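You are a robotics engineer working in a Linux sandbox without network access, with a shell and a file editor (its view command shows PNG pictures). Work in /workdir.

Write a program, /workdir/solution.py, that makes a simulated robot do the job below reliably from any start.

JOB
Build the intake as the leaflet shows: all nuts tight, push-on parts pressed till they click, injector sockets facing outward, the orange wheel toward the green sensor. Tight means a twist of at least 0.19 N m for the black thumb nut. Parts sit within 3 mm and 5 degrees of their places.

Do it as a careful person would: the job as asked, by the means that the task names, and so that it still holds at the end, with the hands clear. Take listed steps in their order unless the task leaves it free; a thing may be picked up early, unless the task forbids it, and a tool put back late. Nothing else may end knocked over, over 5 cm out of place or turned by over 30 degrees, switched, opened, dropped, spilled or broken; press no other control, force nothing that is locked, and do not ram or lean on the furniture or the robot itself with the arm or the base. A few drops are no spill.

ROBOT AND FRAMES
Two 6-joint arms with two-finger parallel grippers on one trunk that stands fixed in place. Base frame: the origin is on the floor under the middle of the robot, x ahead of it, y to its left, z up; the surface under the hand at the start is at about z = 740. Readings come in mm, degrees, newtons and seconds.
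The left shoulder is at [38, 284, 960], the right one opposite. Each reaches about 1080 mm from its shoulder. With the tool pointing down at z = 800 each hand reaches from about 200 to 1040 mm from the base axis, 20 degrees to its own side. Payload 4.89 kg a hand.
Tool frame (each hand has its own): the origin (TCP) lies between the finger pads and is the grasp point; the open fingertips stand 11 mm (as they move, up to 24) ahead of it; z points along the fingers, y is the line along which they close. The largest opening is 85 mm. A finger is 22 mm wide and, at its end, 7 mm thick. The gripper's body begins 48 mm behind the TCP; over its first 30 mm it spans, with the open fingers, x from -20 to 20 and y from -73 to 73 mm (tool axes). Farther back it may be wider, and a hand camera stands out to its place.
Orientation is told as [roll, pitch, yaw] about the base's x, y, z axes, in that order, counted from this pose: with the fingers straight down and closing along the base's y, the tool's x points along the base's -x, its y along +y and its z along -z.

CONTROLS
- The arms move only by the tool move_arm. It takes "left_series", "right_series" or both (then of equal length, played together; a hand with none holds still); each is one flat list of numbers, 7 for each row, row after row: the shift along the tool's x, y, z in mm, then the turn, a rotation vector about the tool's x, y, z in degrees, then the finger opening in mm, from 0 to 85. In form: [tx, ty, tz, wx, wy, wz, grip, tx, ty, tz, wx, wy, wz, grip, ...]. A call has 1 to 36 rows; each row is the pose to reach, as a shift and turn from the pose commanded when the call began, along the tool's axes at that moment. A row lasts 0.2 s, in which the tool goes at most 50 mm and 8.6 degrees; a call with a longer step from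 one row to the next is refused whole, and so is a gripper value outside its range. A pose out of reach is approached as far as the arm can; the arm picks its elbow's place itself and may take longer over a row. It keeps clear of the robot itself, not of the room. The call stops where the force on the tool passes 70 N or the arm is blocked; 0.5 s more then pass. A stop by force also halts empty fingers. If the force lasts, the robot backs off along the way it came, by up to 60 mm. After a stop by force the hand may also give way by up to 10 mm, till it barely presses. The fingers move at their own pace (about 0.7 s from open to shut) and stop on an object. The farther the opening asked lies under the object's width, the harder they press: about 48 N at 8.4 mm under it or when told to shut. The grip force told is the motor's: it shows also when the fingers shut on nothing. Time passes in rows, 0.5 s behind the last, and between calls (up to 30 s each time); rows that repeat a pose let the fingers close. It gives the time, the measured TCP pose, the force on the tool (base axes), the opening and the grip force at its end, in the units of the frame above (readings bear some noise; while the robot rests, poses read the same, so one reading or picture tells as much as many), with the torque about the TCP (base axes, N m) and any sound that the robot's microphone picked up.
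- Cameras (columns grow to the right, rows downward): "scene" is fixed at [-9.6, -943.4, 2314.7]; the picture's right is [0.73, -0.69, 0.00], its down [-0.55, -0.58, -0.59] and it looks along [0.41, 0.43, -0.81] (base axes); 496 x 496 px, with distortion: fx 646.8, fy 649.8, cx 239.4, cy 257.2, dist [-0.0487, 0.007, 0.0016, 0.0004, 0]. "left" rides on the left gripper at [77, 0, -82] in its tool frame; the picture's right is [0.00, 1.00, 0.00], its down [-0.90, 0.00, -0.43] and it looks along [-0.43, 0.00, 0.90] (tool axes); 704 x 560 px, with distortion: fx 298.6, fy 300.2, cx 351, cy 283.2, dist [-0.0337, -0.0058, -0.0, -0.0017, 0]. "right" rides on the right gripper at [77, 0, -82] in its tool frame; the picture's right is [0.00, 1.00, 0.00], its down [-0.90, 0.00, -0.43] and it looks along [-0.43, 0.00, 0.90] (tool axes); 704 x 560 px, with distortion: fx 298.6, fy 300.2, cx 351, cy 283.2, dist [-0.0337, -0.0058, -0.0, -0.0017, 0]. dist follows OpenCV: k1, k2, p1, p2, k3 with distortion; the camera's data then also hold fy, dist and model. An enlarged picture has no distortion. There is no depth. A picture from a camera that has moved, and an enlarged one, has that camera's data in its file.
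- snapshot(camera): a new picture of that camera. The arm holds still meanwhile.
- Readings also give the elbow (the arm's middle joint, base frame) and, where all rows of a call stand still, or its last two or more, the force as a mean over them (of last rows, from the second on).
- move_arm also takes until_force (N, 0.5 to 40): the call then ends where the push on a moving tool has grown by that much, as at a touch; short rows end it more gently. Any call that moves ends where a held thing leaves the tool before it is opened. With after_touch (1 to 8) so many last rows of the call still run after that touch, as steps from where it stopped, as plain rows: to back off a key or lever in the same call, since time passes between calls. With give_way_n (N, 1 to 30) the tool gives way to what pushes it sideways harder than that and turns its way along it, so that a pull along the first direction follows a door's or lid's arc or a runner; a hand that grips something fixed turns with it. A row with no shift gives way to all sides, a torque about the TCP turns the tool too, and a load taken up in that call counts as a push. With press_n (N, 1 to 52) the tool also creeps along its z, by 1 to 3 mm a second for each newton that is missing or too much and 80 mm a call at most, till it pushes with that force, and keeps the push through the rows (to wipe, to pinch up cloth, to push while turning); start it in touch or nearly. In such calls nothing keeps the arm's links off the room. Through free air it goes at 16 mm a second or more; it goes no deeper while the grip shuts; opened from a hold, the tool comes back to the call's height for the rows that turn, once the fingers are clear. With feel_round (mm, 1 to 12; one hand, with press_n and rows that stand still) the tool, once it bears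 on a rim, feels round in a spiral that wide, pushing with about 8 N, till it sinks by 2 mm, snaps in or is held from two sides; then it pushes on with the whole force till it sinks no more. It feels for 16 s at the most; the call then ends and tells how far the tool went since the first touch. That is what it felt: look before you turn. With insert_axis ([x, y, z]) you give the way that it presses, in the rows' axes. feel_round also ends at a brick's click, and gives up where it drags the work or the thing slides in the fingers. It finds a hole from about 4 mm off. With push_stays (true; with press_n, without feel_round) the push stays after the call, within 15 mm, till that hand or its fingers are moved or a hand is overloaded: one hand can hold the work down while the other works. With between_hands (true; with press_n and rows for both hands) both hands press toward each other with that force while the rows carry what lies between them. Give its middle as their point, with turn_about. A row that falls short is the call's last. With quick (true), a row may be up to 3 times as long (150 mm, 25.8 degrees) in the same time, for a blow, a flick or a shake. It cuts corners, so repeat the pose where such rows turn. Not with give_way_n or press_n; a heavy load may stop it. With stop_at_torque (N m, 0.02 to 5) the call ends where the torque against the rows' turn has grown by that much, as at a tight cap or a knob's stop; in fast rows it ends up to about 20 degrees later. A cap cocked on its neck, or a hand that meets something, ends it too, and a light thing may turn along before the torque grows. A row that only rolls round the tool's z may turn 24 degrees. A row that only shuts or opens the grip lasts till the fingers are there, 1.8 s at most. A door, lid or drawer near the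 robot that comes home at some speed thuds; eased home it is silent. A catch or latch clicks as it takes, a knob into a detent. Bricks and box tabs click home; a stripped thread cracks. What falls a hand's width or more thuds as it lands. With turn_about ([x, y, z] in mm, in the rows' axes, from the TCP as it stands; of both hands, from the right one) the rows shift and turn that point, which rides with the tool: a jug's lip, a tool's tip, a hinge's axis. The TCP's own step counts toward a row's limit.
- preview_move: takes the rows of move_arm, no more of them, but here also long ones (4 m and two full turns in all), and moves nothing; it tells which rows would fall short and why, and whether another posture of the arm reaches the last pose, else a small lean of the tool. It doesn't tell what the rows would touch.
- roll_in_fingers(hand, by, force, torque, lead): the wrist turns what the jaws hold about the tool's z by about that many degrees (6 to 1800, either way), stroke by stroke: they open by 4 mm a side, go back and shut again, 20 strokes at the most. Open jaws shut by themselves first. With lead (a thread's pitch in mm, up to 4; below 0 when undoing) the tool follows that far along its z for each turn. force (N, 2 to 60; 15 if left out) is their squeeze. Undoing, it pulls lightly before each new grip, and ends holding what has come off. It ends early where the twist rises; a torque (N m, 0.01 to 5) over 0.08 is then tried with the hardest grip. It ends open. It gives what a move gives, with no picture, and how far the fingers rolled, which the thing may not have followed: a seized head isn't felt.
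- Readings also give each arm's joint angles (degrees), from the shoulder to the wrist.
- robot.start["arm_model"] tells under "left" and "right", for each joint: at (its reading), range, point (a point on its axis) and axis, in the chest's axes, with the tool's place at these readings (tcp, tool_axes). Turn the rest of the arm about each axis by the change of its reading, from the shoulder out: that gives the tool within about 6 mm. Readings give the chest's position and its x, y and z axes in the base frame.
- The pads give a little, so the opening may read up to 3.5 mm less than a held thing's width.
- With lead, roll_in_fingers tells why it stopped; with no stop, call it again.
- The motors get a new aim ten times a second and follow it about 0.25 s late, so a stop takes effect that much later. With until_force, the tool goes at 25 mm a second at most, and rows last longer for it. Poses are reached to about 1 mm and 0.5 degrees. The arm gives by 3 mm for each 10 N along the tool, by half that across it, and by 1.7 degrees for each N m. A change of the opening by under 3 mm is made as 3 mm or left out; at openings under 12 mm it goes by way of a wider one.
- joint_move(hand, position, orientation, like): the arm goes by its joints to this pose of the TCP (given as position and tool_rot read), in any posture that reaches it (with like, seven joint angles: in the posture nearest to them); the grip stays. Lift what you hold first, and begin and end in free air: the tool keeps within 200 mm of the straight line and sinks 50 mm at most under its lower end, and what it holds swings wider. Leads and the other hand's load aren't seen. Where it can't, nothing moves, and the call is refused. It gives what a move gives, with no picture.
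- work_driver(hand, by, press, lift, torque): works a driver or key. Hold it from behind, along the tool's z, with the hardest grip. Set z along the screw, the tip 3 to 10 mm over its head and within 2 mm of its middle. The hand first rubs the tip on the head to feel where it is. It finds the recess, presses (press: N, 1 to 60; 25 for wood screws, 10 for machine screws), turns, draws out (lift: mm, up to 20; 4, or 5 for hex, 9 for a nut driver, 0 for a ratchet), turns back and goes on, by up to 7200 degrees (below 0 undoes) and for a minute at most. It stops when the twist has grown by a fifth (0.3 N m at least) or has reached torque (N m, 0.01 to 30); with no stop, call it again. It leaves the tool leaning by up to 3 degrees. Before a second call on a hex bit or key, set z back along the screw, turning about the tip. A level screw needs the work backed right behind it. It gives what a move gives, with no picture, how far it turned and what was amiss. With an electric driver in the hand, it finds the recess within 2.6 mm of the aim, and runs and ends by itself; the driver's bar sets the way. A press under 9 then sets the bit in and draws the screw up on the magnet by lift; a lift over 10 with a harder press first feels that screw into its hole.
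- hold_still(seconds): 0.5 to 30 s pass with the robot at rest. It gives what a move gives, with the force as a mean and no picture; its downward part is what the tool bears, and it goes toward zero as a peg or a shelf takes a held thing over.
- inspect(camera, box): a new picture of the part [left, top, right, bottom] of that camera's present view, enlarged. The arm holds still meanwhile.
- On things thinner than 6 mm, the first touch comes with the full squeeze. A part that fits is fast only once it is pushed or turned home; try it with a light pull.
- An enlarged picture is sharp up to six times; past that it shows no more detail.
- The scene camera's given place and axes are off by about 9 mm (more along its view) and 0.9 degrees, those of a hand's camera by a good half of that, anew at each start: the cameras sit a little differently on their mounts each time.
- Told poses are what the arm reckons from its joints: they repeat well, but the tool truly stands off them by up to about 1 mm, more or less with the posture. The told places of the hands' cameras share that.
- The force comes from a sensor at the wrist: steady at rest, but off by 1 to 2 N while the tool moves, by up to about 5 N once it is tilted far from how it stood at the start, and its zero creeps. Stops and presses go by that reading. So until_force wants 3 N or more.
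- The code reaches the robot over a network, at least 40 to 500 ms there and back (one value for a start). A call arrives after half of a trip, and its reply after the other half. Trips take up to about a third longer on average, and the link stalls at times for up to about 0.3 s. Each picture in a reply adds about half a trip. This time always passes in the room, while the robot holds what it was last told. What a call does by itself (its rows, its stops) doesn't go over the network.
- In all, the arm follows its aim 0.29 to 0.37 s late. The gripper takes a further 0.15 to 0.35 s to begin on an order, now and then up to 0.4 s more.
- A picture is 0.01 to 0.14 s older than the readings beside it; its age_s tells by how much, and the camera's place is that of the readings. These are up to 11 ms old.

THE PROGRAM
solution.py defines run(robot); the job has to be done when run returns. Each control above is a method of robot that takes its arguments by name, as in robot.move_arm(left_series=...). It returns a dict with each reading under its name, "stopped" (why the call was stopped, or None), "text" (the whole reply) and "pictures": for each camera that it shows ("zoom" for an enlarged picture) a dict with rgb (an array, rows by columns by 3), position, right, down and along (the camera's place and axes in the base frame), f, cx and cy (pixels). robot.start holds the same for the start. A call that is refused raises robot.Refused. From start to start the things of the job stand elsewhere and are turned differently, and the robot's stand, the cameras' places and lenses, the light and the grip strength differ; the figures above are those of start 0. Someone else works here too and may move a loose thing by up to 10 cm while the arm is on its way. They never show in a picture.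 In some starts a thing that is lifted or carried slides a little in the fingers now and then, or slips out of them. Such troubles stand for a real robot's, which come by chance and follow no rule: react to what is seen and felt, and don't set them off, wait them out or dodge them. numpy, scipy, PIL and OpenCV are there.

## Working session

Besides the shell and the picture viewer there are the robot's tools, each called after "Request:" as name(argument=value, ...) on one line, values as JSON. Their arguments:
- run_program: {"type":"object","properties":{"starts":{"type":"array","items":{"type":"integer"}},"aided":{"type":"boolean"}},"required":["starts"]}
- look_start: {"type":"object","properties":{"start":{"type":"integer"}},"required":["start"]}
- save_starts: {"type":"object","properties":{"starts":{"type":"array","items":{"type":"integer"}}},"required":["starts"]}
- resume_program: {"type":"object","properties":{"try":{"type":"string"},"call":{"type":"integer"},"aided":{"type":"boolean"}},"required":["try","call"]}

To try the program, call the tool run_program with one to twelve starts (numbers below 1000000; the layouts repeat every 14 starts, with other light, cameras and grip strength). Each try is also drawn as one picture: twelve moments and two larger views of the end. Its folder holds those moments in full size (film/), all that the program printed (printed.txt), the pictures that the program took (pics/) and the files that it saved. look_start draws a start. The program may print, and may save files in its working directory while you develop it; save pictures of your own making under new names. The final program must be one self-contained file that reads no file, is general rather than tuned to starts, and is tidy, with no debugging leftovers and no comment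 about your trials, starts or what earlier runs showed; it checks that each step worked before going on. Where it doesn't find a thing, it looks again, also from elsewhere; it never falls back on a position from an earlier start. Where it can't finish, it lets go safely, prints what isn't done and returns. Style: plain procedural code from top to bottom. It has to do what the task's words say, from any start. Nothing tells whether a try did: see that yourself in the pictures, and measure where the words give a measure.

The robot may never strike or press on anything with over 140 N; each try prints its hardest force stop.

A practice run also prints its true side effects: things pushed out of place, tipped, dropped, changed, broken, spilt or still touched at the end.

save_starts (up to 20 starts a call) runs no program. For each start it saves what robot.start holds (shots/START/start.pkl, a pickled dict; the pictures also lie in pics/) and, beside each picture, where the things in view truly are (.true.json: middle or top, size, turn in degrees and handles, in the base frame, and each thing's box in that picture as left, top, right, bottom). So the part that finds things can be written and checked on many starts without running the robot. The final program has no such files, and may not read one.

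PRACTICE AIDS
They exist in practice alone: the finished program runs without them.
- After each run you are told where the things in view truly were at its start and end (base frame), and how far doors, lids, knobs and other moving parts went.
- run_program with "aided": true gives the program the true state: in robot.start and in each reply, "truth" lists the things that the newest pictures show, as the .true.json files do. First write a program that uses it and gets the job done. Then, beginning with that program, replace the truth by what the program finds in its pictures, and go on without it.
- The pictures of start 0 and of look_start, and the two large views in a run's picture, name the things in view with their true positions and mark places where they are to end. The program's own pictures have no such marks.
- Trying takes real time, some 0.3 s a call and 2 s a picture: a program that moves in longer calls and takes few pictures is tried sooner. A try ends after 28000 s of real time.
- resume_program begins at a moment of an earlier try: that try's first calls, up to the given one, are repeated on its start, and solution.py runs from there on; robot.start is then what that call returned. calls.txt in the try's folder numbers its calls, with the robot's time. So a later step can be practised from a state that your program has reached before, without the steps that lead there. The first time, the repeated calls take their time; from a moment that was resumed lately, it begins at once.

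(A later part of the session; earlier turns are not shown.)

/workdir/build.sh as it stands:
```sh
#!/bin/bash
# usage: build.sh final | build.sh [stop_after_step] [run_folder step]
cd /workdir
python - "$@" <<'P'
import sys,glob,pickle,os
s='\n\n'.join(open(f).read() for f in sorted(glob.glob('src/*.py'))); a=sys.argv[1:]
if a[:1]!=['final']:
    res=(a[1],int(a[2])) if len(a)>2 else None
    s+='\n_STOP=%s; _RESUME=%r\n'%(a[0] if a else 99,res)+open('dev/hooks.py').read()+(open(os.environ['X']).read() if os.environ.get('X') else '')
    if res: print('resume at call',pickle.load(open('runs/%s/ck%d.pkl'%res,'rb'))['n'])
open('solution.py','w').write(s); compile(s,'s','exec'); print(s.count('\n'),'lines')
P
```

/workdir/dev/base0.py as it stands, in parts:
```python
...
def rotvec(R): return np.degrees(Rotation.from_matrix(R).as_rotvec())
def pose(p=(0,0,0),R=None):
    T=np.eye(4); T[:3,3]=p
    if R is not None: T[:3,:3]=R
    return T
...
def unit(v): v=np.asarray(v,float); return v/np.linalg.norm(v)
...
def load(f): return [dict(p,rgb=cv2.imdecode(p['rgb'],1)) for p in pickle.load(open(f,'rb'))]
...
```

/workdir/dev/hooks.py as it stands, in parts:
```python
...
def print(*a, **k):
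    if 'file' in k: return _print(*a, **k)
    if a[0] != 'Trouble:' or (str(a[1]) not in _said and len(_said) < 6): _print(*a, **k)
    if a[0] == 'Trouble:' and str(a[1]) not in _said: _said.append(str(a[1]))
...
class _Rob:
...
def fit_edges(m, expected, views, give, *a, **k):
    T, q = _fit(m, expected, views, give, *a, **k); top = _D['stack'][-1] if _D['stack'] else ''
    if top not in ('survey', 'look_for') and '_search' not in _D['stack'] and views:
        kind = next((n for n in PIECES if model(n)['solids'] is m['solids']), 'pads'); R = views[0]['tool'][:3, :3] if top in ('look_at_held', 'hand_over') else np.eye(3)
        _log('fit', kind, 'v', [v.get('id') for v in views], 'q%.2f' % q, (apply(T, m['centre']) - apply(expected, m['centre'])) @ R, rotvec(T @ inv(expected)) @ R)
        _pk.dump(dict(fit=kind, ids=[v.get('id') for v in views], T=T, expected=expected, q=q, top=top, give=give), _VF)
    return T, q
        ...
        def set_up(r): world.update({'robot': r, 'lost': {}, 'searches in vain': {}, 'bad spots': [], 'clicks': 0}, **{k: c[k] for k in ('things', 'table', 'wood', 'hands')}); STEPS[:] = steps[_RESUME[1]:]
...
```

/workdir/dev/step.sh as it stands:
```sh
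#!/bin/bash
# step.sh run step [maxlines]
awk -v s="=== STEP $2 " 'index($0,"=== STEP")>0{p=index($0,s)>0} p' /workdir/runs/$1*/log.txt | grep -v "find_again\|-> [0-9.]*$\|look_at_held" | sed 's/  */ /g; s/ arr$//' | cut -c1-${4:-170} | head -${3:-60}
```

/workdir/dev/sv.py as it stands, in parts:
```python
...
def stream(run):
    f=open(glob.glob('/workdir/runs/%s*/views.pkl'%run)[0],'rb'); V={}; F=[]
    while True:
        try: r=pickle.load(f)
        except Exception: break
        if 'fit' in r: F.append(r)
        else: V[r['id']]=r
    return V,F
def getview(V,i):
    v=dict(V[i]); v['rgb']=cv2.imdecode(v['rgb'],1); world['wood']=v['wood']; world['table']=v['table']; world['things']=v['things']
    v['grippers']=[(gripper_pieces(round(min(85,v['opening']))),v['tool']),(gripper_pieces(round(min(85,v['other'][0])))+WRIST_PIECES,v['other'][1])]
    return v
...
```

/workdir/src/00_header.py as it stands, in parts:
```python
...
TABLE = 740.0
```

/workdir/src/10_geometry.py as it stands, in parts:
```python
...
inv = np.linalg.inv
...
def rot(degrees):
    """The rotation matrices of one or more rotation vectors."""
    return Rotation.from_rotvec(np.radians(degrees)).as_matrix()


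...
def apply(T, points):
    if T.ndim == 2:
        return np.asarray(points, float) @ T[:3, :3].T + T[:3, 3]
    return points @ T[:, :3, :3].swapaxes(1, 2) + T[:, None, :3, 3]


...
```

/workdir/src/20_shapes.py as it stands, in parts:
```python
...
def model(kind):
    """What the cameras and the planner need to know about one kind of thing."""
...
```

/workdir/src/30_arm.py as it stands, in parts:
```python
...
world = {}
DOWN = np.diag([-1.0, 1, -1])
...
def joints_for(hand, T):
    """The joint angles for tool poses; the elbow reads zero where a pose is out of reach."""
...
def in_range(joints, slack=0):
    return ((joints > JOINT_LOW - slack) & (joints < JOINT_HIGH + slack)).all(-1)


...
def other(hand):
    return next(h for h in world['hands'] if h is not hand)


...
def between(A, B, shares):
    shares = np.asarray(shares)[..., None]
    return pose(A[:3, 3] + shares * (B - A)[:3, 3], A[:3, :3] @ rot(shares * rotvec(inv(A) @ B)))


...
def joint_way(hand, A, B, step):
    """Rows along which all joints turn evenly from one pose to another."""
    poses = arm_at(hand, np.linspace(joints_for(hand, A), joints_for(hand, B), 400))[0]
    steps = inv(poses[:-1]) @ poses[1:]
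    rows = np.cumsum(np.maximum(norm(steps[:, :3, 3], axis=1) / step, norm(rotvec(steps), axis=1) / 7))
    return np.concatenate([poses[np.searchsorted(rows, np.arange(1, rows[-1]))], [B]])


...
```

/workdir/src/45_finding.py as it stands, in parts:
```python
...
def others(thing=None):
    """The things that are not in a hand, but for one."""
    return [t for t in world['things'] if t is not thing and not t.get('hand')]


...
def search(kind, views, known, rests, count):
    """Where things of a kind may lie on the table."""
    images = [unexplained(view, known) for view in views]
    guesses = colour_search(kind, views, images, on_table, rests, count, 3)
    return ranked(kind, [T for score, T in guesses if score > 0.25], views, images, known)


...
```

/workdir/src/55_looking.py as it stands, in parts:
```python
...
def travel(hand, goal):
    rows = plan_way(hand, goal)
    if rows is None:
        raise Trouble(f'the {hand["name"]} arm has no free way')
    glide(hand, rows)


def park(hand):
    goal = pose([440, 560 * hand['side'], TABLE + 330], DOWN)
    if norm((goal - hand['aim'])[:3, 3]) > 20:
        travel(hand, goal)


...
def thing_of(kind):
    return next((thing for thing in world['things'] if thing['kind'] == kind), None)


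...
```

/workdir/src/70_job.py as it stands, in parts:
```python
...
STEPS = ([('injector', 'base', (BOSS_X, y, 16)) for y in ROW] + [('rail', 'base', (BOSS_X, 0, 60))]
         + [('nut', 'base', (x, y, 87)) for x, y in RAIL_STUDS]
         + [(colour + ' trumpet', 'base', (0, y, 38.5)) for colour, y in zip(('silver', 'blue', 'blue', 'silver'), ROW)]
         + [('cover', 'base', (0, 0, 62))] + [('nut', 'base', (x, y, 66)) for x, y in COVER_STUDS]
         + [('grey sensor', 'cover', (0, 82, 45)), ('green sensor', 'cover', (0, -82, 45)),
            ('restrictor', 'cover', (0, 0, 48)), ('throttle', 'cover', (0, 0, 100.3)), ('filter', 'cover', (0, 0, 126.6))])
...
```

```bash
cd /workdir; dev/step.sh 023_start48 12 75 220 | grep -v "route_for\|-> leg"
```

```text
 378 975.9 === STEP 12 nut cpu 121
 379 979.5 examine nut[710. 293. 748.] leg[left w23 (6, 4, 0) last=True cost4.5]
 383 988.1 search nut [383] 10 1.49(0.68)@711,293,748/0 1.44(0.67)@711,293,748/0 1.21(0.36)@712,292,752/90 1.19(0.40)@712,293,748/180 1.17(0.35)@712,294,752/90
 383 988.1 fit nut v [383] q0.68 [0. 0. 0.] [-0. 0. -0.4]
 383 988.1 fit nut v [383] q0.68 [-0. -0. 0.] [ 0. 0. -0.]
 383 988.1 -> True
 383 988.1 pick_up nut[711. 293. 748.] leg[left w23 (6, 4, 0) last=True cost4.5]
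 385 992.4 fit nut v [385] q0.77 [ 0.1 -0.2 -0. ] [-0. 0. -0.]
 385 992.4 grasp left nut[711. 293. 747.] [710.7 292.6 767.7]l0 23.20
 387 996.8 grip 0 -> 22.4 force 55.9
 388 998.3 insert left base[ 823. -170. 786.] [-16. 168. 66.]l180 6
 388 998.3 line_up left base[ 823. -170. 786.] [-16. 168. 66.]l180 True
 390 1003.5 fit nut v [390] q0.88 [-0.2 0.1 0.3] [-0. 0.3 0. ]
 390 1003.5 fit nut v [390] q0.89 [-0.6 0. 0.8] [-0. -0.1 0. ]
 391 1003.5 fit base v [391, 390] q0.46 [-1.5 0.2 -1.5] [-0.1 -0.3 0.2]
 393 1005.2 fit nut v [393] q0.88 [-0.1 0. 0.1] [-0. -0. 0.]
 393 1005.2 fit nut v [393] q0.88 [-0.4 0. 0.5] [-0. -0.3 0. ]
 394 1005.2 fit base v [394, 393] q0.45 [-1.6 0.3 -2. ] [-0.1 -0.3 0.1]
 394 1005.2 start_thread left [840.3 -1.3 831. ]l0
 395 1007.0 . [ 0.3 -0.1 11.8] F [-0.2 0.2 -0.1] M [-0.05, -0.01, 0.04] w 22.4
 396 1008.2 . [ 1. -0.5 9.3] F [-0.1 -0.7 1.1] M [0.03, -0.06, 0.02] w 22.1
 397 1013.6 . [ 0.2 -0.8 8.9] F [-1.4 -1.8 3.4] M [0.1, 0.21, 0.01] w 22.1
 398 1014.7 . [ 0.6 -0.5 14. ] F [-0.1 -0.9 0.2] M [0.13, 0.0, 0.0] w 22.1
 398 1014.7 -> False
 399 1016.4 line_up left base[ 823. -170. 786.] [-16. 168. 66.]l180 False
 402 1023.0 fit nut v [402] q0.38 [-0. 0. 0.2] [-0. 0.6 0. ]
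 402 1023.0 fit nut v [402] q0.78 [-1.4 -0. -0. ] [-0.1 18.3 0. ]
 403 1023.0 fit base v [403, 402] q0.47 [-1.5 0.5 -1.8] [-0.1 -0.3 0.2]
 405 1025.2 fit nut v [405] q0.81 [-0. 0. 0.] [ 0. 0. -0.]
 405 1025.2 fit nut v [405] q0.81 [-0.1 0. 0.2] [-0. 0. -0.]
 406 1025.2 fit base v [406, 405] q0.44 [0.2 0.2 0.3] [0.1 0.1 0.4]
 408 1026.9 fit nut v [408] q0.81 [-0. 0. 0.] [-0. -0. 0.]
 408 1026.9 fit nut v [408] q0.81 [-0.1 0. 0.1] [-0. -0.1 0. ]
 409 1026.9 fit base v [409, 408] q0.46 [-0.1 0.4 0.6] [0. 0.1 0.3]
 409 1026.9 start_thread left [834.7 0.6 832.5]l18
 410 1028.6 . [-0. -0.2 11.8] F [-0.3 -0.7 -1. ] M [0.08, -0.09, 0.05] w 22.1
 411 1030.0 . [ 0.4 -0.8 5. ] F [ 3.1 -3.3 -1.1] M [0.08, 0.06, 0.02] w 22.1
 412 1035.3 . [-0.2 -1.2 4.6] F [-0.4 -4.2 2.4] M [-0.14, -0.16, 0.13] w 22.1
 413 1036.6 . [-0.2 -1.3 4.6] F [-2.4 0.1 -0.4] M [-0.14, -0.15, 0.06] w 22.1
 414 1037.7 . [-0.2 -1.1 4.6] F [-6.1 -2.9 -0.7] M [-0.35, -0.14, 0.1] w 22.1
 414 1037.7 -> True
 414 1037.7 tighten left [834.7 0.6 832.5]l18
 418 1097.5 REPLY roll_in_fingers {'stopped': 'the grip shut on nothing', 'fingers rolled': 221.0, 'strokes': 5}
 418 1097.5 . [-4.2 0.5 17.7] F [ 0.4 -1.4 -0.9] M [0.16, 0.0, 0.05] w 0.0
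 419 1099.0 -> False
 419 1099.0 TROUBLE the nut did not come tight
 419 1099.0 === STEP 12 nut cpu 127
 420 1102.5 examine nut[838. -0. 831.] leg[left w23 (6, 4, 0) last=True cost5.4]
 423 1106.3 search nut [423] 0 
 423 1106.3 search nut [422] 0 
 426 1110.5 search nut [423, 426] 0 
 426 1110.5 search nut [425] 9 1.08(0.57)@913,-10,752/89 0.98(0.31)@922,-9,748/180 0.97(0.31)@923,-2,752/89 0.91(0.37)@913,-12,752/92 0.89(0.29)@914,7,752/88
 426 1110.5 search_perched nut[838. -0. 831.] (dict,dict) n21 25
 426 1110.5 search nut [423, 426] 13 1.47(0.71)@842,-2,818/0 1.21(0.46)@839,-2,821/86 1.14(0.44)@839,-2,821/88 1.13(0.43)@843,-3,819/64 1.12(0.47)@840,-2,820/2
 426 1110.5 fit nut v [423, 426] q0.71 [-0. 0. -0.] [ 0.1 0. -1.3]
 426 1110.5 fit nut v [423, 426] q0.71 [ 0. -0. -0.] [-0. 0. 0.2]
 426 1110.5 fit nut v [423, 426] q0.71 [-0. 0. 0.] [-0. -0. 0.1]
 426 1110.5 -> True
 426 1110.5 pick_up nut[842. -2. 818.] leg[right w23 (6, 4, 0) last=True cost5.3]
 431 1136.6 fit nut v [431] q0.89 [-0.4 0.7 -0. ] [-0. 0. -0.]
 431 1136.6 grasp right nut[842. -2. 818.] [842.1 -1.5 838.3]l0 23.20
 433 1141.0 grip 0 -> 22.4 force 55.8
 434 1142.8 REPLY move_arm {'stopped': 'stopped in row 4 (right hand): the held thing left the tool; the commanded pose is now the measured one'}
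 434 1142.8 SLIP right at [842.3 -1.4 864.5] rel base [-15.7 168.5 125. ] pick ('nut', [842.0, -2.0, 838.0], 1136.6) w 0.0 42.3 None ['pick_up']
```

```bash
cd /workdir && dev/step.sh 023_start53 9 90 220 | grep -v "route_for" | head -70
```

```text
 383 1116.8 === STEP 9 blue trumpet cpu 171
 383 1116.8 -> leg[left w50 (6, 4, 0) last=False cost8.9]
 383 1116.8 examine blue trumpet[ 397. -402. 763.] leg[left w50 (6, 4, 0) last=False cost8.9]
 386 1131.9 TROUBLE the left arm did not get through: None
 386 1131.9 === STEP 9 blue trumpet cpu 171
 386 1131.9 -> leg[left w50 (6, 4, 0) last=False cost8.9]
 386 1131.9 examine blue trumpet[ 397. -402. 763.] leg[left w50 (6, 4, 0) last=False cost8.9]
 387 1133.8 TROUBLE the left arm did not get through: None
 387 1133.8 === STEP 9 blue trumpet cpu 172
 387 1133.8 -> leg[left w50 (6, 4, 0) last=False cost8.9]
 387 1133.8 examine blue trumpet[ 397. -402. 763.] leg[left w50 (6, 4, 0) last=False cost8.9]
 388 1135.5 TROUBLE the left arm did not get through: None
 388 1135.5 === STEP 9 blue trumpet cpu 173
 388 1135.5 -> leg[left w50 (6, 4, 0) last=False cost8.9]
 388 1135.5 examine blue trumpet[ 397. -402. 763.] leg[left w50 (6, 4, 0) last=False cost8.9]
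 389 1137.3 TROUBLE the left arm did not get through: None
 389 1137.3 === STEP 9 blue trumpet cpu 174
 389 1137.3 -> leg[left w50 (6, 4, 0) last=False cost8.9]
 389 1137.3 examine blue trumpet[ 397. -402. 763.] leg[left w50 (6, 4, 0) last=False cost8.9]
 390 1139.1 TROUBLE the left arm did not get through: None
 390 1139.1 === STEP 9 blue trumpet cpu 175
 390 1139.1 -> leg[left w50 (6, 4, 0) last=False cost8.9]
 390 1139.1 examine blue trumpet[ 397. -402. 763.] leg[left w50 (6, 4, 0) last=False cost8.9]
 391 1141.0 TROUBLE the left arm did not get through: None
 391 1141.0 === STEP 9 blue trumpet cpu 175
 391 1141.0 -> leg[left w50 (6, 4, 0) last=False cost8.9]
 391 1141.0 examine blue trumpet[ 397. -402. 763.] leg[left w50 (6, 4, 0) last=False cost8.9]
 392 1142.7 TROUBLE the left arm did not get through: None
 392 1142.7 === STEP 9 blue trumpet cpu 176
 392 1142.7 -> leg[left w50 (6, 4, 0) last=False cost8.9]
 392 1142.7 examine blue trumpet[ 397. -402. 763.] leg[left w50 (6, 4, 0) last=False cost8.9]
 393 1144.4 TROUBLE the left arm did not get through: None
 393 1144.4 === STEP 9 blue trumpet cpu 177
 393 1144.4 -> leg[left w50 (6, 4, 0) last=False cost8.9]
 393 1144.4 examine blue trumpet[ 397. -402. 763.] leg[left w50 (6, 4, 0) last=False cost8.9]
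 394 1146.2 TROUBLE the left arm did not get through: None
 394 1146.2 === STEP 9 blue trumpet cpu 178
 394 1146.2 -> leg[left w50 (6, 4, 0) last=False cost8.9]
 394 1146.2 examine blue trumpet[ 397. -402. 763.] leg[left w50 (6, 4, 0) last=False cost8.9]
 395 1148.2 TROUBLE the left arm did not get through: None
 395 1148.2 === STEP 9 blue trumpet cpu 178
 395 1148.2 -> leg[left w50 (6, 4, 0) last=False cost8.9]
 395 1148.2 examine blue trumpet[ 397. -402. 763.] leg[left w50 (6, 4, 0) last=False cost8.9]
 396 1150.0 TROUBLE the left arm did not get through: None
 396 1150.0 === STEP 9 blue trumpet cpu 179
 396 1150.0 -> leg[left w50 (6, 4, 0) last=False cost8.9]
 396 1150.0 examine blue trumpet[ 397. -402. 763.] leg[left w50 (6, 4, 0) last=False cost8.9]
 397 1151.8 TROUBLE the left arm did not get through: None
 397 1151.8 FAILED ('blue trumpet', 'base', (0, -32, 38.5))
 399 1160.3 END cpu 180 rss 248
```

```bash
cd /workdir && python dev/sv.py 023_start48 391 390 403 406; grep -h -B1 -A6 "fit base" runs/023_start4[2346]/log.txt | grep -A0 "fit base" | awk '{print $8,$9,$10,$11,$12,$13}' | head -0; for r in runs/023_*; do echo "## $r"; awk '/=== STEP/{s=$5} (s==5||s==6||s==12||s==13) && (/fit base/||/start_thread/||/ \. \[/&&c++<100) {print s,$0}' $r/log.txt | grep "fit base" | sed 's/  */ /g' | cut -d' ' -f1,9- | tr '\n' '|' | sed 's/\] \[[^]]*\]|/] | /g'; echo; done
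```

```text
## runs/023_start42
5 q0.54 [1.3 0.2 0. ] | 6 q0.59 [-0.1 0.1 -0.7] | 12 q0.43 [ 0.7 0.9 -0.1] | 13 q0.38 [-0. 0. 0.4] | 
## runs/023_start43
5 q0.56 [-0.3 -1.1 -0.8] | 6 q0.55 [ 0.3 -0.4 -0.7] | 12 q0.43 [1.9 0.3 1.9] | 13 q0.40 [0.1 0.4 0.4] | 
## runs/023_start44
5 q0.58 [ 0.5 -0.2 -0.5] | 6 q0.60 [ 0.4 0.2 -0.4] | 12 q0.42 [-1. 1.1 0.1] | 13 q0.72 [-0.5 0.5 -0.3] | 
## runs/023_start46
5 q0.56 [ 0.1 -0.1 -0.2] | 6 q0.60 [ 0.5 -0.2 -0.7] | 12 q0.51 [-0.5 1.5 0.2] | 13 q0.45 [-1.5 -1.3 -1.2] | 13 q0.45 [-1.6 -0.9 -1.4] | 
## runs/023_start48
5 q0.64 [-0.4 -0. -0.4] | 6 q0.65 [ 0.8 0. -0.2] | 12 q0.46 [-1.5 0.2 -1.5] | 12 q0.45 [-1.6 0.3 -2. ] | 12 q0.47 [-1.5 0.5 -1.8] | 12 q0.44 [0.2 0.2 0.3] | 12 q0.46 [-0.1 0.4 0.6] | 12 q0.44 [-1.4 0.3 -1.6] | 12 q0.44 [-1.4 0.4 -1.6] | 12 q0.46 [-1.6 0.3 -1.5] | 12 q0.43 [-1.3 0.5 -1.5] | 12 q0.44 [-1.4 0.5 -1.8] | 12 q0.45 [-1.6 0.2 -1.8] | 12 q0.43 [-1.7 0.3 -1.8] | 12 q0.40 [-1.4 0.4 -1.6] | 12 q0.42 [-1.5 0.4 -1.9] | 12 q0.43 [-1.7 0.4 -1.7] | 12 q0.42 [-1.5 0.3 -1.6] | 12 q0.42 [-1.6 0.5 -1.8] | 12 q0.42 [-0.5 0.4 -0.3] | 12 q0.43 [-1.6 0.3 -1.5] | 12 q0.45 [-1.5 0.1 -1.8] | 12 q0.44 [-1.6 0.4 -1.5] | 12 q0.44 [-1.4 0.4 -1.5] | 12 q0.44 [-1.5 0.5 -1.8] | 12 q0.45 [-0.3 0.2 0.3] | 12 q0.44 [-1.6 0.5 -1.7] | 12 q0.44 [-1.4 0.3 -1.6] | 12 q0.43 [-1.6 0.4 -1.7] | 12 q0.41 [-1.7 0.4 -1.5] | 12 q0.42 [-1.5 0.3 -1.6] | 12 q0.43 [-1.5 0.4 -1.8] | 12 q0.43 [-1.4 0.2 -1.8] | 12 q0.43 [-1.5 0.4 -1.7] | 12 q0.40 [-1.8 0.6 -1.7] | 12 q0.43 [-1.6 0.5 -1.8] | 12 q0.41 [-1.6 0.4 -1.9] | 12 q0.41 [-1.7 0.3 -1.7] | 12 q0.45 [0. 0.1 0.7] | 12 q0.43 [-1.5 0.6 -1.8] | 12 q0.43 [-0.1 0.5 0.5] | 12 q0.43 [-1.5 0.4 -1.7] | 12 q0.40 [-1.4 0.6 -1.4] | 12 q0.42 [-0.8 0. -0.4] | 12 q0.43 [-1.7 0.3 -1.7] | 12 q0.43 [-1.6 0.5 -1.4] | 12 q0.44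 [-1.5 0.2 -1.7] | 12 q0.39 [-1.8 0.4 -1.8] | 12 q0.40 [-1.5 0.4 -1.8] | 12 q0.44 [-1.5 0.4 -1.7] | 12 q0.40 [-0.4 0.5 0.4] | 12 q0.43 [-1.5 0.4 -1.8] | 
## runs/023_start49
5 q0.60 [ 0.3 0.6 -1.8] | 6 q0.62 [ 0.4 0.6 -1.4] | 12 q0.64 [ 0.8 1.6 -0.6] | 13 q0.37 [-1.5 -1.6 -0.7] | 13 q0.45 [-0.6 -0.9 0.8] | 
## runs/023_start50
5 q0.54 [ 0.1 0.4 -1.7] | 5 q0.54 [ 0.3 0.6 -1.1] | 6 q0.56 [ 0. 0.4 -1.5] | 12 q0.52 [ 0.8 1.2 -1.1] | 13 q0.45 [-2.4 -1.5 -1.8] | 13 q0.38 [-1.5 -1.7 -1.1] | 
## runs/023_start51
5 q0.61 [ 0. -0.4 0.1] | 6 q0.63 [ 0.2 -0.1 -0.3] | 12 q0.48 [-0.2 0.4 0.7] | 13 q0.48 [-1.5 -0.4 -1. ] | 
## runs/023_start52
5 q0.61 [ 0.3 0.6 -0.2] | 6 q0.63 [ 0.4 0.7 -0.6] | 12 q0.55 [-0.3 1.3 0.8] | 12 q0.53 [-0.2 0.8 0.5] | 12 q0.54 [-0.1 0.5 0.6] | 13 q0.44 [ 0.4 -1.7 0.1] | 
## runs/023_start53
5 q0.60 [ 0.2 0.1 -1. ] | 6 q0.60 [ 0.2 0.2 -1.2] | 
```

View /workdir/v/a.png

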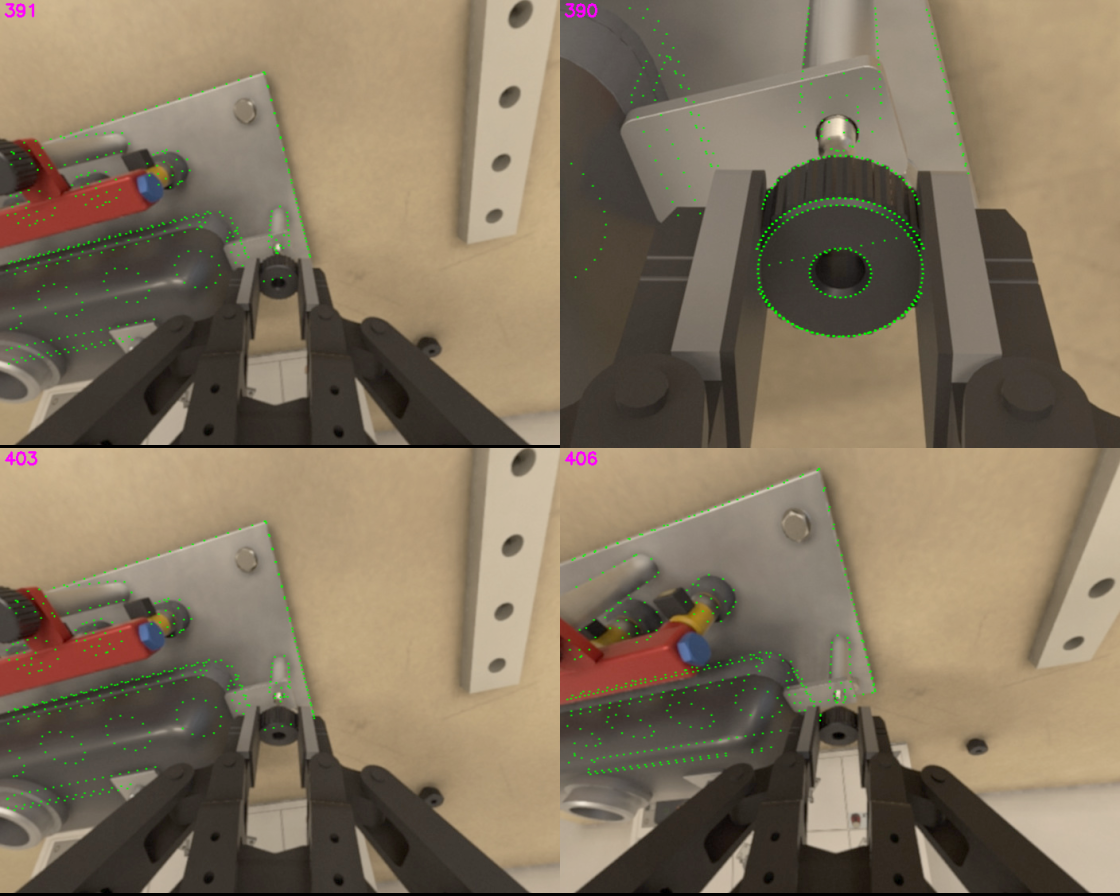

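```bash
cd /workdir && cat > dev/t_stud.py <<'P'
exec(open('/workdir/dev/sv.py').read().split("if __name__")[0])
import re
cases=[]
for d in sorted(glob.glob('/workdir/runs/023_*')+glob.glob('/workdir/runs/020_start[34][01]')):
    run=d.split('/')[-1]; V,F=stream(run); step=0; pend=[]; dots=[]
    for l in open(d+'/log.txt'):
        m=re.search(r'=== STEP (\d+)',l)
        if m: step=int(m.group(1))
        if step not in (5,6,12,13): continue
        m=re.search(r'fit base v \[(\d+), (\d+)\]',l)
        if m: pend.append([int(m.group(1)),int(m.group(2))]); dots=[]
        m=re.search(r' \. \[(.*?)\] F \[(.*?)\]',l)
        if m: dots.append([np.array(g.split(),float) for g in m.groups()])
        if ' tighten ' in l and pend:
            at=np.array(STEPS[step][2]); f=[f for f in F if f['ids']==pend[-1] and f['fit']=='base'][-1]
            true=apply(f['T'],at)+np.r_[(dots[2][0]+dots[-1][0])[:2]/2,0]
            for ids in pend[:1]:
                f=[f for f in F if f['ids']==ids and f['fit']=='base'][-1]; n=[g for g in F if g['fit']=='nut' and g['ids']==ids[1:]][-1]
                cases.append(dict(run=run,step=step,views=[V[i] for i in ids],true=true,at=at,used=f['T'],prior=f['expected'],nut=n['T'],touch=dots[1][0][2]))
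            pend=[]
            if run=='023_start48' and step==12: break
pickle.dump(cases,open('/workdir/data/studs.pkl','wb'))
for c in cases: print(c['run'][-2:],c['step'],'used',(apply(c['used'],c['at'])-c['true'])[:2].round(1),'prior',(apply(c['prior'],c['at'])-c['true'])[:2].round(1),'touch',c['touch'])
P
python dev/t_stud.py
```

```text
30 5 used [1.8 0.9] prior [0.7 0.6] touch 5.8
30 6 used [2.4 0.4] prior [1.7 0.5] touch 5.6
30 12 used [-0.2 -0.4] prior [ 0.  -0.2] touch 6.7
30 13 used [ 0.6 -1.1] prior [1.6 0.2] touch 5.2
41 5 used [-1.1  0.2] prior [-0.4 -0.4] touch 6.0
41 6 used [ 0.3 -0.3] prior [-0.2  0. ] touch 5.2
41 12 used [-3.   0.8] prior [-2.  -0.4] touch 4.7
41 13 used [-1.5 -0.4] prior [-0.9 -0.6] touch 4.7
42 5 used [ 1.5 -0.1] prior [ 0.4 -0.3] touch 5.2
42 6 used [0.2 0.5] prior [0.5 0.3] touch 5.3
42 12 used [0.8 0.6] prior [-0.  -0.2] touch 5.7
42 13 used [-1.  -0.2] prior [-0.8 -0.3] touch 4.6
43 5 used [0.  0.2] prior [0.2 1.1] touch 5.8
43 6 used [-0.5  0.2] prior [-0.9  0.7] touch 6.7
43 12 used [2.5 1.6] prior [1.1 1.3] touch 5.6
43 13 used [-1.1  0.6] prior [-1.3  0.2] touch 5.0
44 5 used [ 0.3 -0.5] prior [-0.3 -0.5] touch 6.3
44 6 used [ 0.2 -0.2] prior [-0.2 -0.3] touch 6.0
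44 12 used [-0.8 -0.2] prior [-0.3 -1.2] touch 6.1
44 13 used [-2.1 -0.2] prior [-1.1 -0.7] touch 6.3
46 5 used [ 1.  -0.5] prior [ 0.8 -0.6] touch 5.2
46 6 used [ 0.6 -0.7] prior [ 0.3 -0.7] touch 6.3
46 12 used [0.  0.3] prior [-0.4 -1. ] touch 6.0
46 13 used [-2.3 -1.5] prior [-1.2 -0.2] touch 8.1
48 5 used [1.4 0.8] prior [1.5 0.4] touch 5.6
48 6 used [ 1.1 -0.1] prior [0.2 0. ] touch 5.1
48 12 used [-1.1  1. ] prior [1.  0.6] touch 5.0
49 5 used [0.2 0.5] prior [0.1 0.2] touch 6.3
49 6 used [0.3 0.6] prior [-0.1  0.2] touch 6.8
49 12 used [-1.6  1.5] prior [-1.7 -0.1] touch 7.1
49 13 used [-1.3 -0.7] prior [0.2 0.8] touch 4.5
50 5 used [ 0.1 -0.8] prior [-0.4 -1.6] touch 6.0
50 6 used [ 0.5 -0.2] prior [ 0.5 -0.9] touch 6.1
50 12 used [-0.3 -0.2] prior [-1.4 -1.4] touch 6.4
50 13 used [-2.3 -1.8] prior [-0.1 -0.2] touch 7.3
51 5 used [ 1.  -0.3] prior [ 0.9 -0. ] touch 5.5
51 6 used [ 1.  -0.2] prior [ 0.7 -0.1] touch 5.8
51 12 used [0.6 0.1] prior [ 0.5 -0.1] touch 5.0
51 13 used [-3.2 -1.7] prior [-1.8 -1.4] touch 6.9
52 5 used [-0.6  0. ] prior [-0.9 -0.4] touch 6.0
52 6 used [-0.1 -0.1] prior [-0.6 -0.6] touch 6.3
52 12 used [-1.3  0.4] prior [-1.1 -0.9] touch 5.8
52 13 used [-0.5 -1.2] prior [-0.8  0.4] touch 6.2
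53 5 used [-1.1  0. ] prior [-1.3 -0.2] touch 6.2
53 6 used [0. 0.] prior [-0.2 -0.1] touch 6.2
```

```bash
cd /workdir && cat > dev/t_stud2.py <<'P'
exec(open('/workdir/dev/sv.py').read().split("if __name__")[0])
cases=pickle.load(open('/workdir/data/studs.pkl','rb'))
def moved(p,T):
    a,b=(apply(T,r) for r in p['rings']); n=p['normals']@T[:3,:3].T
    return dict(p,rings=(a,b),normals=n,offsets=p['offsets']+n@T[:3,3],centre=apply(T,p['centre']))
res={}
for c in cases:
    V={v['id']:v for v in c['views']}; views=[getview(V,v['id']) for v in c['views']]
    base=thing_of('base'); base['pose']=c['prior']; known=others(base)+[dict(kind='nut',pose=c['nut'])]; m=model('base'); at=c['at']
    def go(m,give,known,**k): return fit_edges(m,c['prior'],views,give,known,count=300)
    out={'prior':(c['prior'],0),'now':go(m,(1.2,1.2,.7,.2,.2,.3),known)}
    out['half']=(between(c['prior'],out['now'][0],.5),0)
    out['tight']=go(m,(.6,.6,.15,.05,.05,.1),known)
    out['tight2']=go(dict(m,centre=at.astype(float)),(.3,.3,.1,.1,.1,.1),known)
    out['pivot']=go(dict(m,centre=at.astype(float)),(.6,.6,.3,.3,.3,.3),known)
    E=[m['edges']]; S=list(m['solids'])
    for t in others(base):
        if not t['loose'] and t['kind'] in('cover','rail'):
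            R=inv(c['prior'])@t['pose']; e=model(t['kind'])['edges']; E.append(np.concatenate([apply(R,e[:,0])[:,None],e[:,1:]@R[:3,:3].T],1)); S+=[moved(p,R) for p in model(t['kind'])['solids']]
    k2=[t for t in known if t.get('loose',1) or t['kind'] not in('cover','rail')]
    out['compound']=go(dict(m,edges=np.concatenate(E),solids=S),(1.2,1.2,.7,.2,.2,.3),k2)
    for k,(T,q) in out.items(): res.setdefault((k,c['step']>10),[]).append(np.r_[((apply(T,at)-c['true'])*[1,1,0])@views[0]['tool'][:3,:2],q])
for k in sorted(res): r=np.array(res[k]); print(k,'mean',r.mean(0),'sd',r[:,:2].std(0),'max',abs(r[:,:2]).max(0))
P
python dev/t_stud2.py
```

```text
('compound', False) mean [-0.37 -0.07  0.54] sd [0.89 0.37] max [2.42 0.83]
('compound', True) mean [ 0.45 -0.18  0.48] sd [1.06 0.57] max [2.76 1.34]
('half', False) mean [-0.34 -0.05  0.  ] sd [0.76 0.41] max [2.03 1.15]
('half', True) mean [ 0.54 -0.32  0.  ] sd [1.06 0.74] max [2.84 1.86]
('now', False) mean [-0.47  0.02  0.58] sd [0.87 0.35] max [2.4  0.69]
('now', True) mean [ 0.88 -0.32  0.47] sd [1.31 0.94] max [3.58 2.21]
('pivot', False) mean [-0.45  0.02  0.58] sd [0.77 0.37] max [2.25 0.96]
('pivot', True) mean [ 0.56 -0.16  0.46] sd [1.07 0.65] max [2.69 1.61]
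('prior', False) mean [-0.21 -0.12  0.  ] sd [0.71 0.54] max [1.66 1.61]
('prior', True) mean [ 0.21 -0.33  0.  ] sd [0.96 0.82] max [2.11 1.71]
('tight', False) mean [-0.22 -0.04  0.54] sd [0.99 0.42] max [2.45 0.98]
('tight', True) mean [ 0.71 -0.25  0.44] sd [1.05 0.82] max [3.1  1.81]
('tight2', False) mean [-0.24 -0.03  0.54] sd [0.85 0.43] max [2.13 1.22]
('tight2', True) mean [ 0.53 -0.23  0.42] sd [1.   0.73] max [2.66 1.69]
```

```bash
cd /workdir && cat > dev/x3.py <<'P'
# experiment: where does the robot's own guard stop the arm?
def run(robot):
    set_up(robot); rng = np.random.default_rng(0); out = []
    world['things'] = []
    for hand in world['hands']:
        park(other(hand)); travel(hand, pose([600, 0, TABLE + 150], DOWN)); s = hand['side']
        for k in range(260):
            p = [rng.uniform(280, 800), -s * rng.uniform(-100, 700), TABLE + rng.uniform(20, 260)]
            T = pose(p, rot(rng.uniform(-150, 150) * Z) @ rot(rng.uniform(0, 55) * unit(np.r_[rng.normal(size=2), 0])) @ DOWN)
            if not in_range(joints_for(hand, T)): continue
            rows = np.array(joint_way(hand, hand['aim'], T, 45))
            if len(rows) > 36: continue
            st = inv(hand['aim']) @ rows
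            try: text = robot.preview_move(**{hand['name'] + '_series': np.c_[st[:, :3, 3], rotvec(st), np.full(len(st), 85)].ravel().tolist()})['text']
            except Exception as e: text = 'REFUSED ' + str(e)
            out.append((hand['name'], rows, other(hand)['aim'], text))
    _pk.dump(out, open('guard.pkl', 'wb')); _print(len(out))
P
X=dev/x3.py ./build.sh 0; dev/step.sh 023_start52 18 40 220 | grep -v "route_for\|-> leg"
```

```text
2090 lines
 675 1807.0 === STEP 18 filter cpu 177
 675 1807.0 examine filter[ 968. -392. 767.] leg[right w48 (6, 4, 0) last=True cost6.3]
 678 1812.1 search filter [678] 2 1.34(0.74)@969,-391,767/0 1.33(0.73)@969,-391,767/0
 678 1812.1 fit filter v [678] q0.74 [-0. 0. -0.] [-0. -0. 0.3]
 678 1812.1 fit filter v [678] q0.74 [-0. -0. -0.] [-0. -0. 0.2]
 678 1812.1 -> True
 678 1812.1 pick_up filter[ 969. -391. 767.] leg[right w48 (6, 4, 0) last=True cost6.3]
 680 1814.9 fit filter v [680] q0.68 [-0.1 -0.1 -0.1] [-0. -0. 0.]
 680 1814.9 grasp right filter[ 969. -391. 767.] [ 967. -391.1 801. ]l8 48.00
 682 1819.3 grip 39.0 -> 42.1 force 20.4
 683 1820.8 insert right cover[856. -21. 830.] [ -0. 0. 126.6]l180 6
 683 1820.8 line_up right cover[856. -21. 830.] [ -0. 0. 126.6]l180 True
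 686 1828.8 fit filter v [686] q0.71 [-0.5 -0.1 0.7] [ 0.2 -0.9 -0. ]
 686 1828.8 fit filter v [686] q0.74 [-1.2 -0. 2.2] [ 0.2 -0.2 -0. ]
 687 1828.8 fit cover v [687, 686] q0.44 [-0. -0.6 -2.1] [-0.2 0.1 -0.2]
 687 1828.8 press right [856. -21.5 987.2]l6 42
 696 1840.0 PRESS 13.6/-1 4.6/1 4.5/3 4.1/8 3.9/10 3.8/14 3.7/18 3.7/21 4.0/2 lat [-0.1 -0.3] [-2.2 1.9]
 697 1840.0 fit filter v [697] q0.74 [-0.4 0. 1.1] [ 0.1 0.3 -0. ]
 697 1840.0 fit filter v [697] q0.76 [-0.6 0. 1.5] [ 0.1 0.5 -0. ]
 699 1844.0 press_on_top right filter[858. -20. 956.] [857.2 -21. 925.8]l179
 701 1847.4 press right [ 855.1 -21.9 1003.2]l7 60 9
 710 1857.9 PRESS 13.2/-0 5.4/0 5.3/5 5.0/9 4.9/12 4.9/17 4.8/20 4.5/23 5.4/4 lat [-0.8 -0.9] [0.8 2.2]
 712 1861.5 TROUBLE the filter did not click
 712 1861.5 === STEP 18 filter cpu 179
 713 1863.3 examine filter[858. -20. 956.] leg[right w48 (6, 4, 0) last=True cost6.5]
 716 1864.6 search filter [716] 0 
 716 1864.6 search filter [715] 1 0.55(0.41)@958,1,767/0
 719 1868.3 search filter [716, 719] 0 
 719 1868.3 search filter [718] 0 
 719 1868.3 search_perched filter[858. -20. 956.] (dict,dict) n21 25
 719 1868.3 search filter [716, 719] 13 1.23(0.69)@857,-21,955/0 1.22(0.69)@857,-21,955/0 1.22(0.69)@857,-21,955/0 1.21(0.69)@857,-21,955/0 1.13(0.69)@857,-21,955/0
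 719 1868.3 fit filter v [716, 719] q0.69 [ 0. -0. -0.] [-0. -0. -0.1]
 719 1868.3 fit filter v [716, 719] q0.69 [-0. 0. 0.] [ 0. 0. -0.]
 719 1868.3 fit filter v [716, 719] q0.69 [ 0. -0. -0.] [-0. -0. -0.1]
```

Request:
run_program(starts=[11], aided=true)

```text
start 11: the program ran to its end; ended at 88 s after 267 calls; force stops 0; side effects: none; picture: runs/024_start11/film.png
truly, at the start (base frame, mm): red fuel rail middle [605.0, 293.0, 754.0], turned -178.0 degrees; carbon plenum cover middle [429.0, 44.0, 769.0], turned -87.0 degrees; short silver trumpet middle [744.0, -63.0, 758.0], turned 179.0 degrees; long blue trumpet middle [485.0, -375.0, 767.0], turned 173.0 degrees; long blue trumpet middle [730.0, -248.0, 767.0], turned 106.0 degrees; short silver trumpet middle [786.0, -360.0, 758.0], turned 114.0 degrees; fuel injector middle [402.0, 316.0, 748.0], turned 71.0 degrees; fuel injector middle [583.0, 464.0, 748.0], turned 124.0 degrees; fuel injector middle [725.0, 142.0, 748.0], turned 178.0 degrees; fuel injector middle [689.0, 479.0, 748.0], turned 51.0 degrees; black thumb nut middle [525.0, 209.0, 747.0], turned 162.0 degrees; black thumb nut middle [391.0, 393.0, 747.0], turned 15.0 degrees; black thumb nut middle [860.0, 269.0, 747.0], turned 166.0 degrees; black thumb nut middle [500.0, 431.0, 747.0], turned 159.0 degrees; grey pressure sensor middle [517.0, 21.0, 750.0], turned -86.0 degrees; green temperature sensor middle [520.0, -89.0, 749.0], turned -33.0 degrees
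truly, at the end (base frame, mm): red fuel rail middle [605.0, 293.0, 754.0], turned -178.0 degrees; carbon plenum cover middle [429.0, 44.0, 769.0], turned -87.0 degrees; short silver trumpet middle [744.0, -63.0, 758.0], turned 179.0 degrees; long blue trumpet middle [485.0, -375.0, 767.0], turned 173.0 degrees; long blue trumpet middle [730.0, -248.0, 767.0], turned 106.0 degrees; short silver trumpet middle [786.0, -360.0, 758.0], turned 114.0 degrees; fuel injector middle [402.0, 316.0, 748.0], turned 71.0 degrees; fuel injector middle [583.0, 464.0, 748.0], turned 124.0 degrees; fuel injector middle [725.0, 142.0, 748.0], turned 178.0 degrees; fuel injector middle [689.0, 479.0, 748.0], turned 51.0 degrees; black thumb nut middle [525.0, 209.0, 747.0], turned 162.0 degrees; black thumb nut middle [391.0, 393.0, 747.0], turned 15.0 degrees; black thumb nut middle [860.0, 269.0, 747.0], turned 166.0 degrees; black thumb nut middle [500.0, 431.0, 747.0], turned 159.0 degrees; grey pressure sensor middle [517.0, 21.0, 750.0], turned -86.0 degrees; green temperature sensor middle [520.0, -89.0, 749.0], turned -33.0 degrees
263
```

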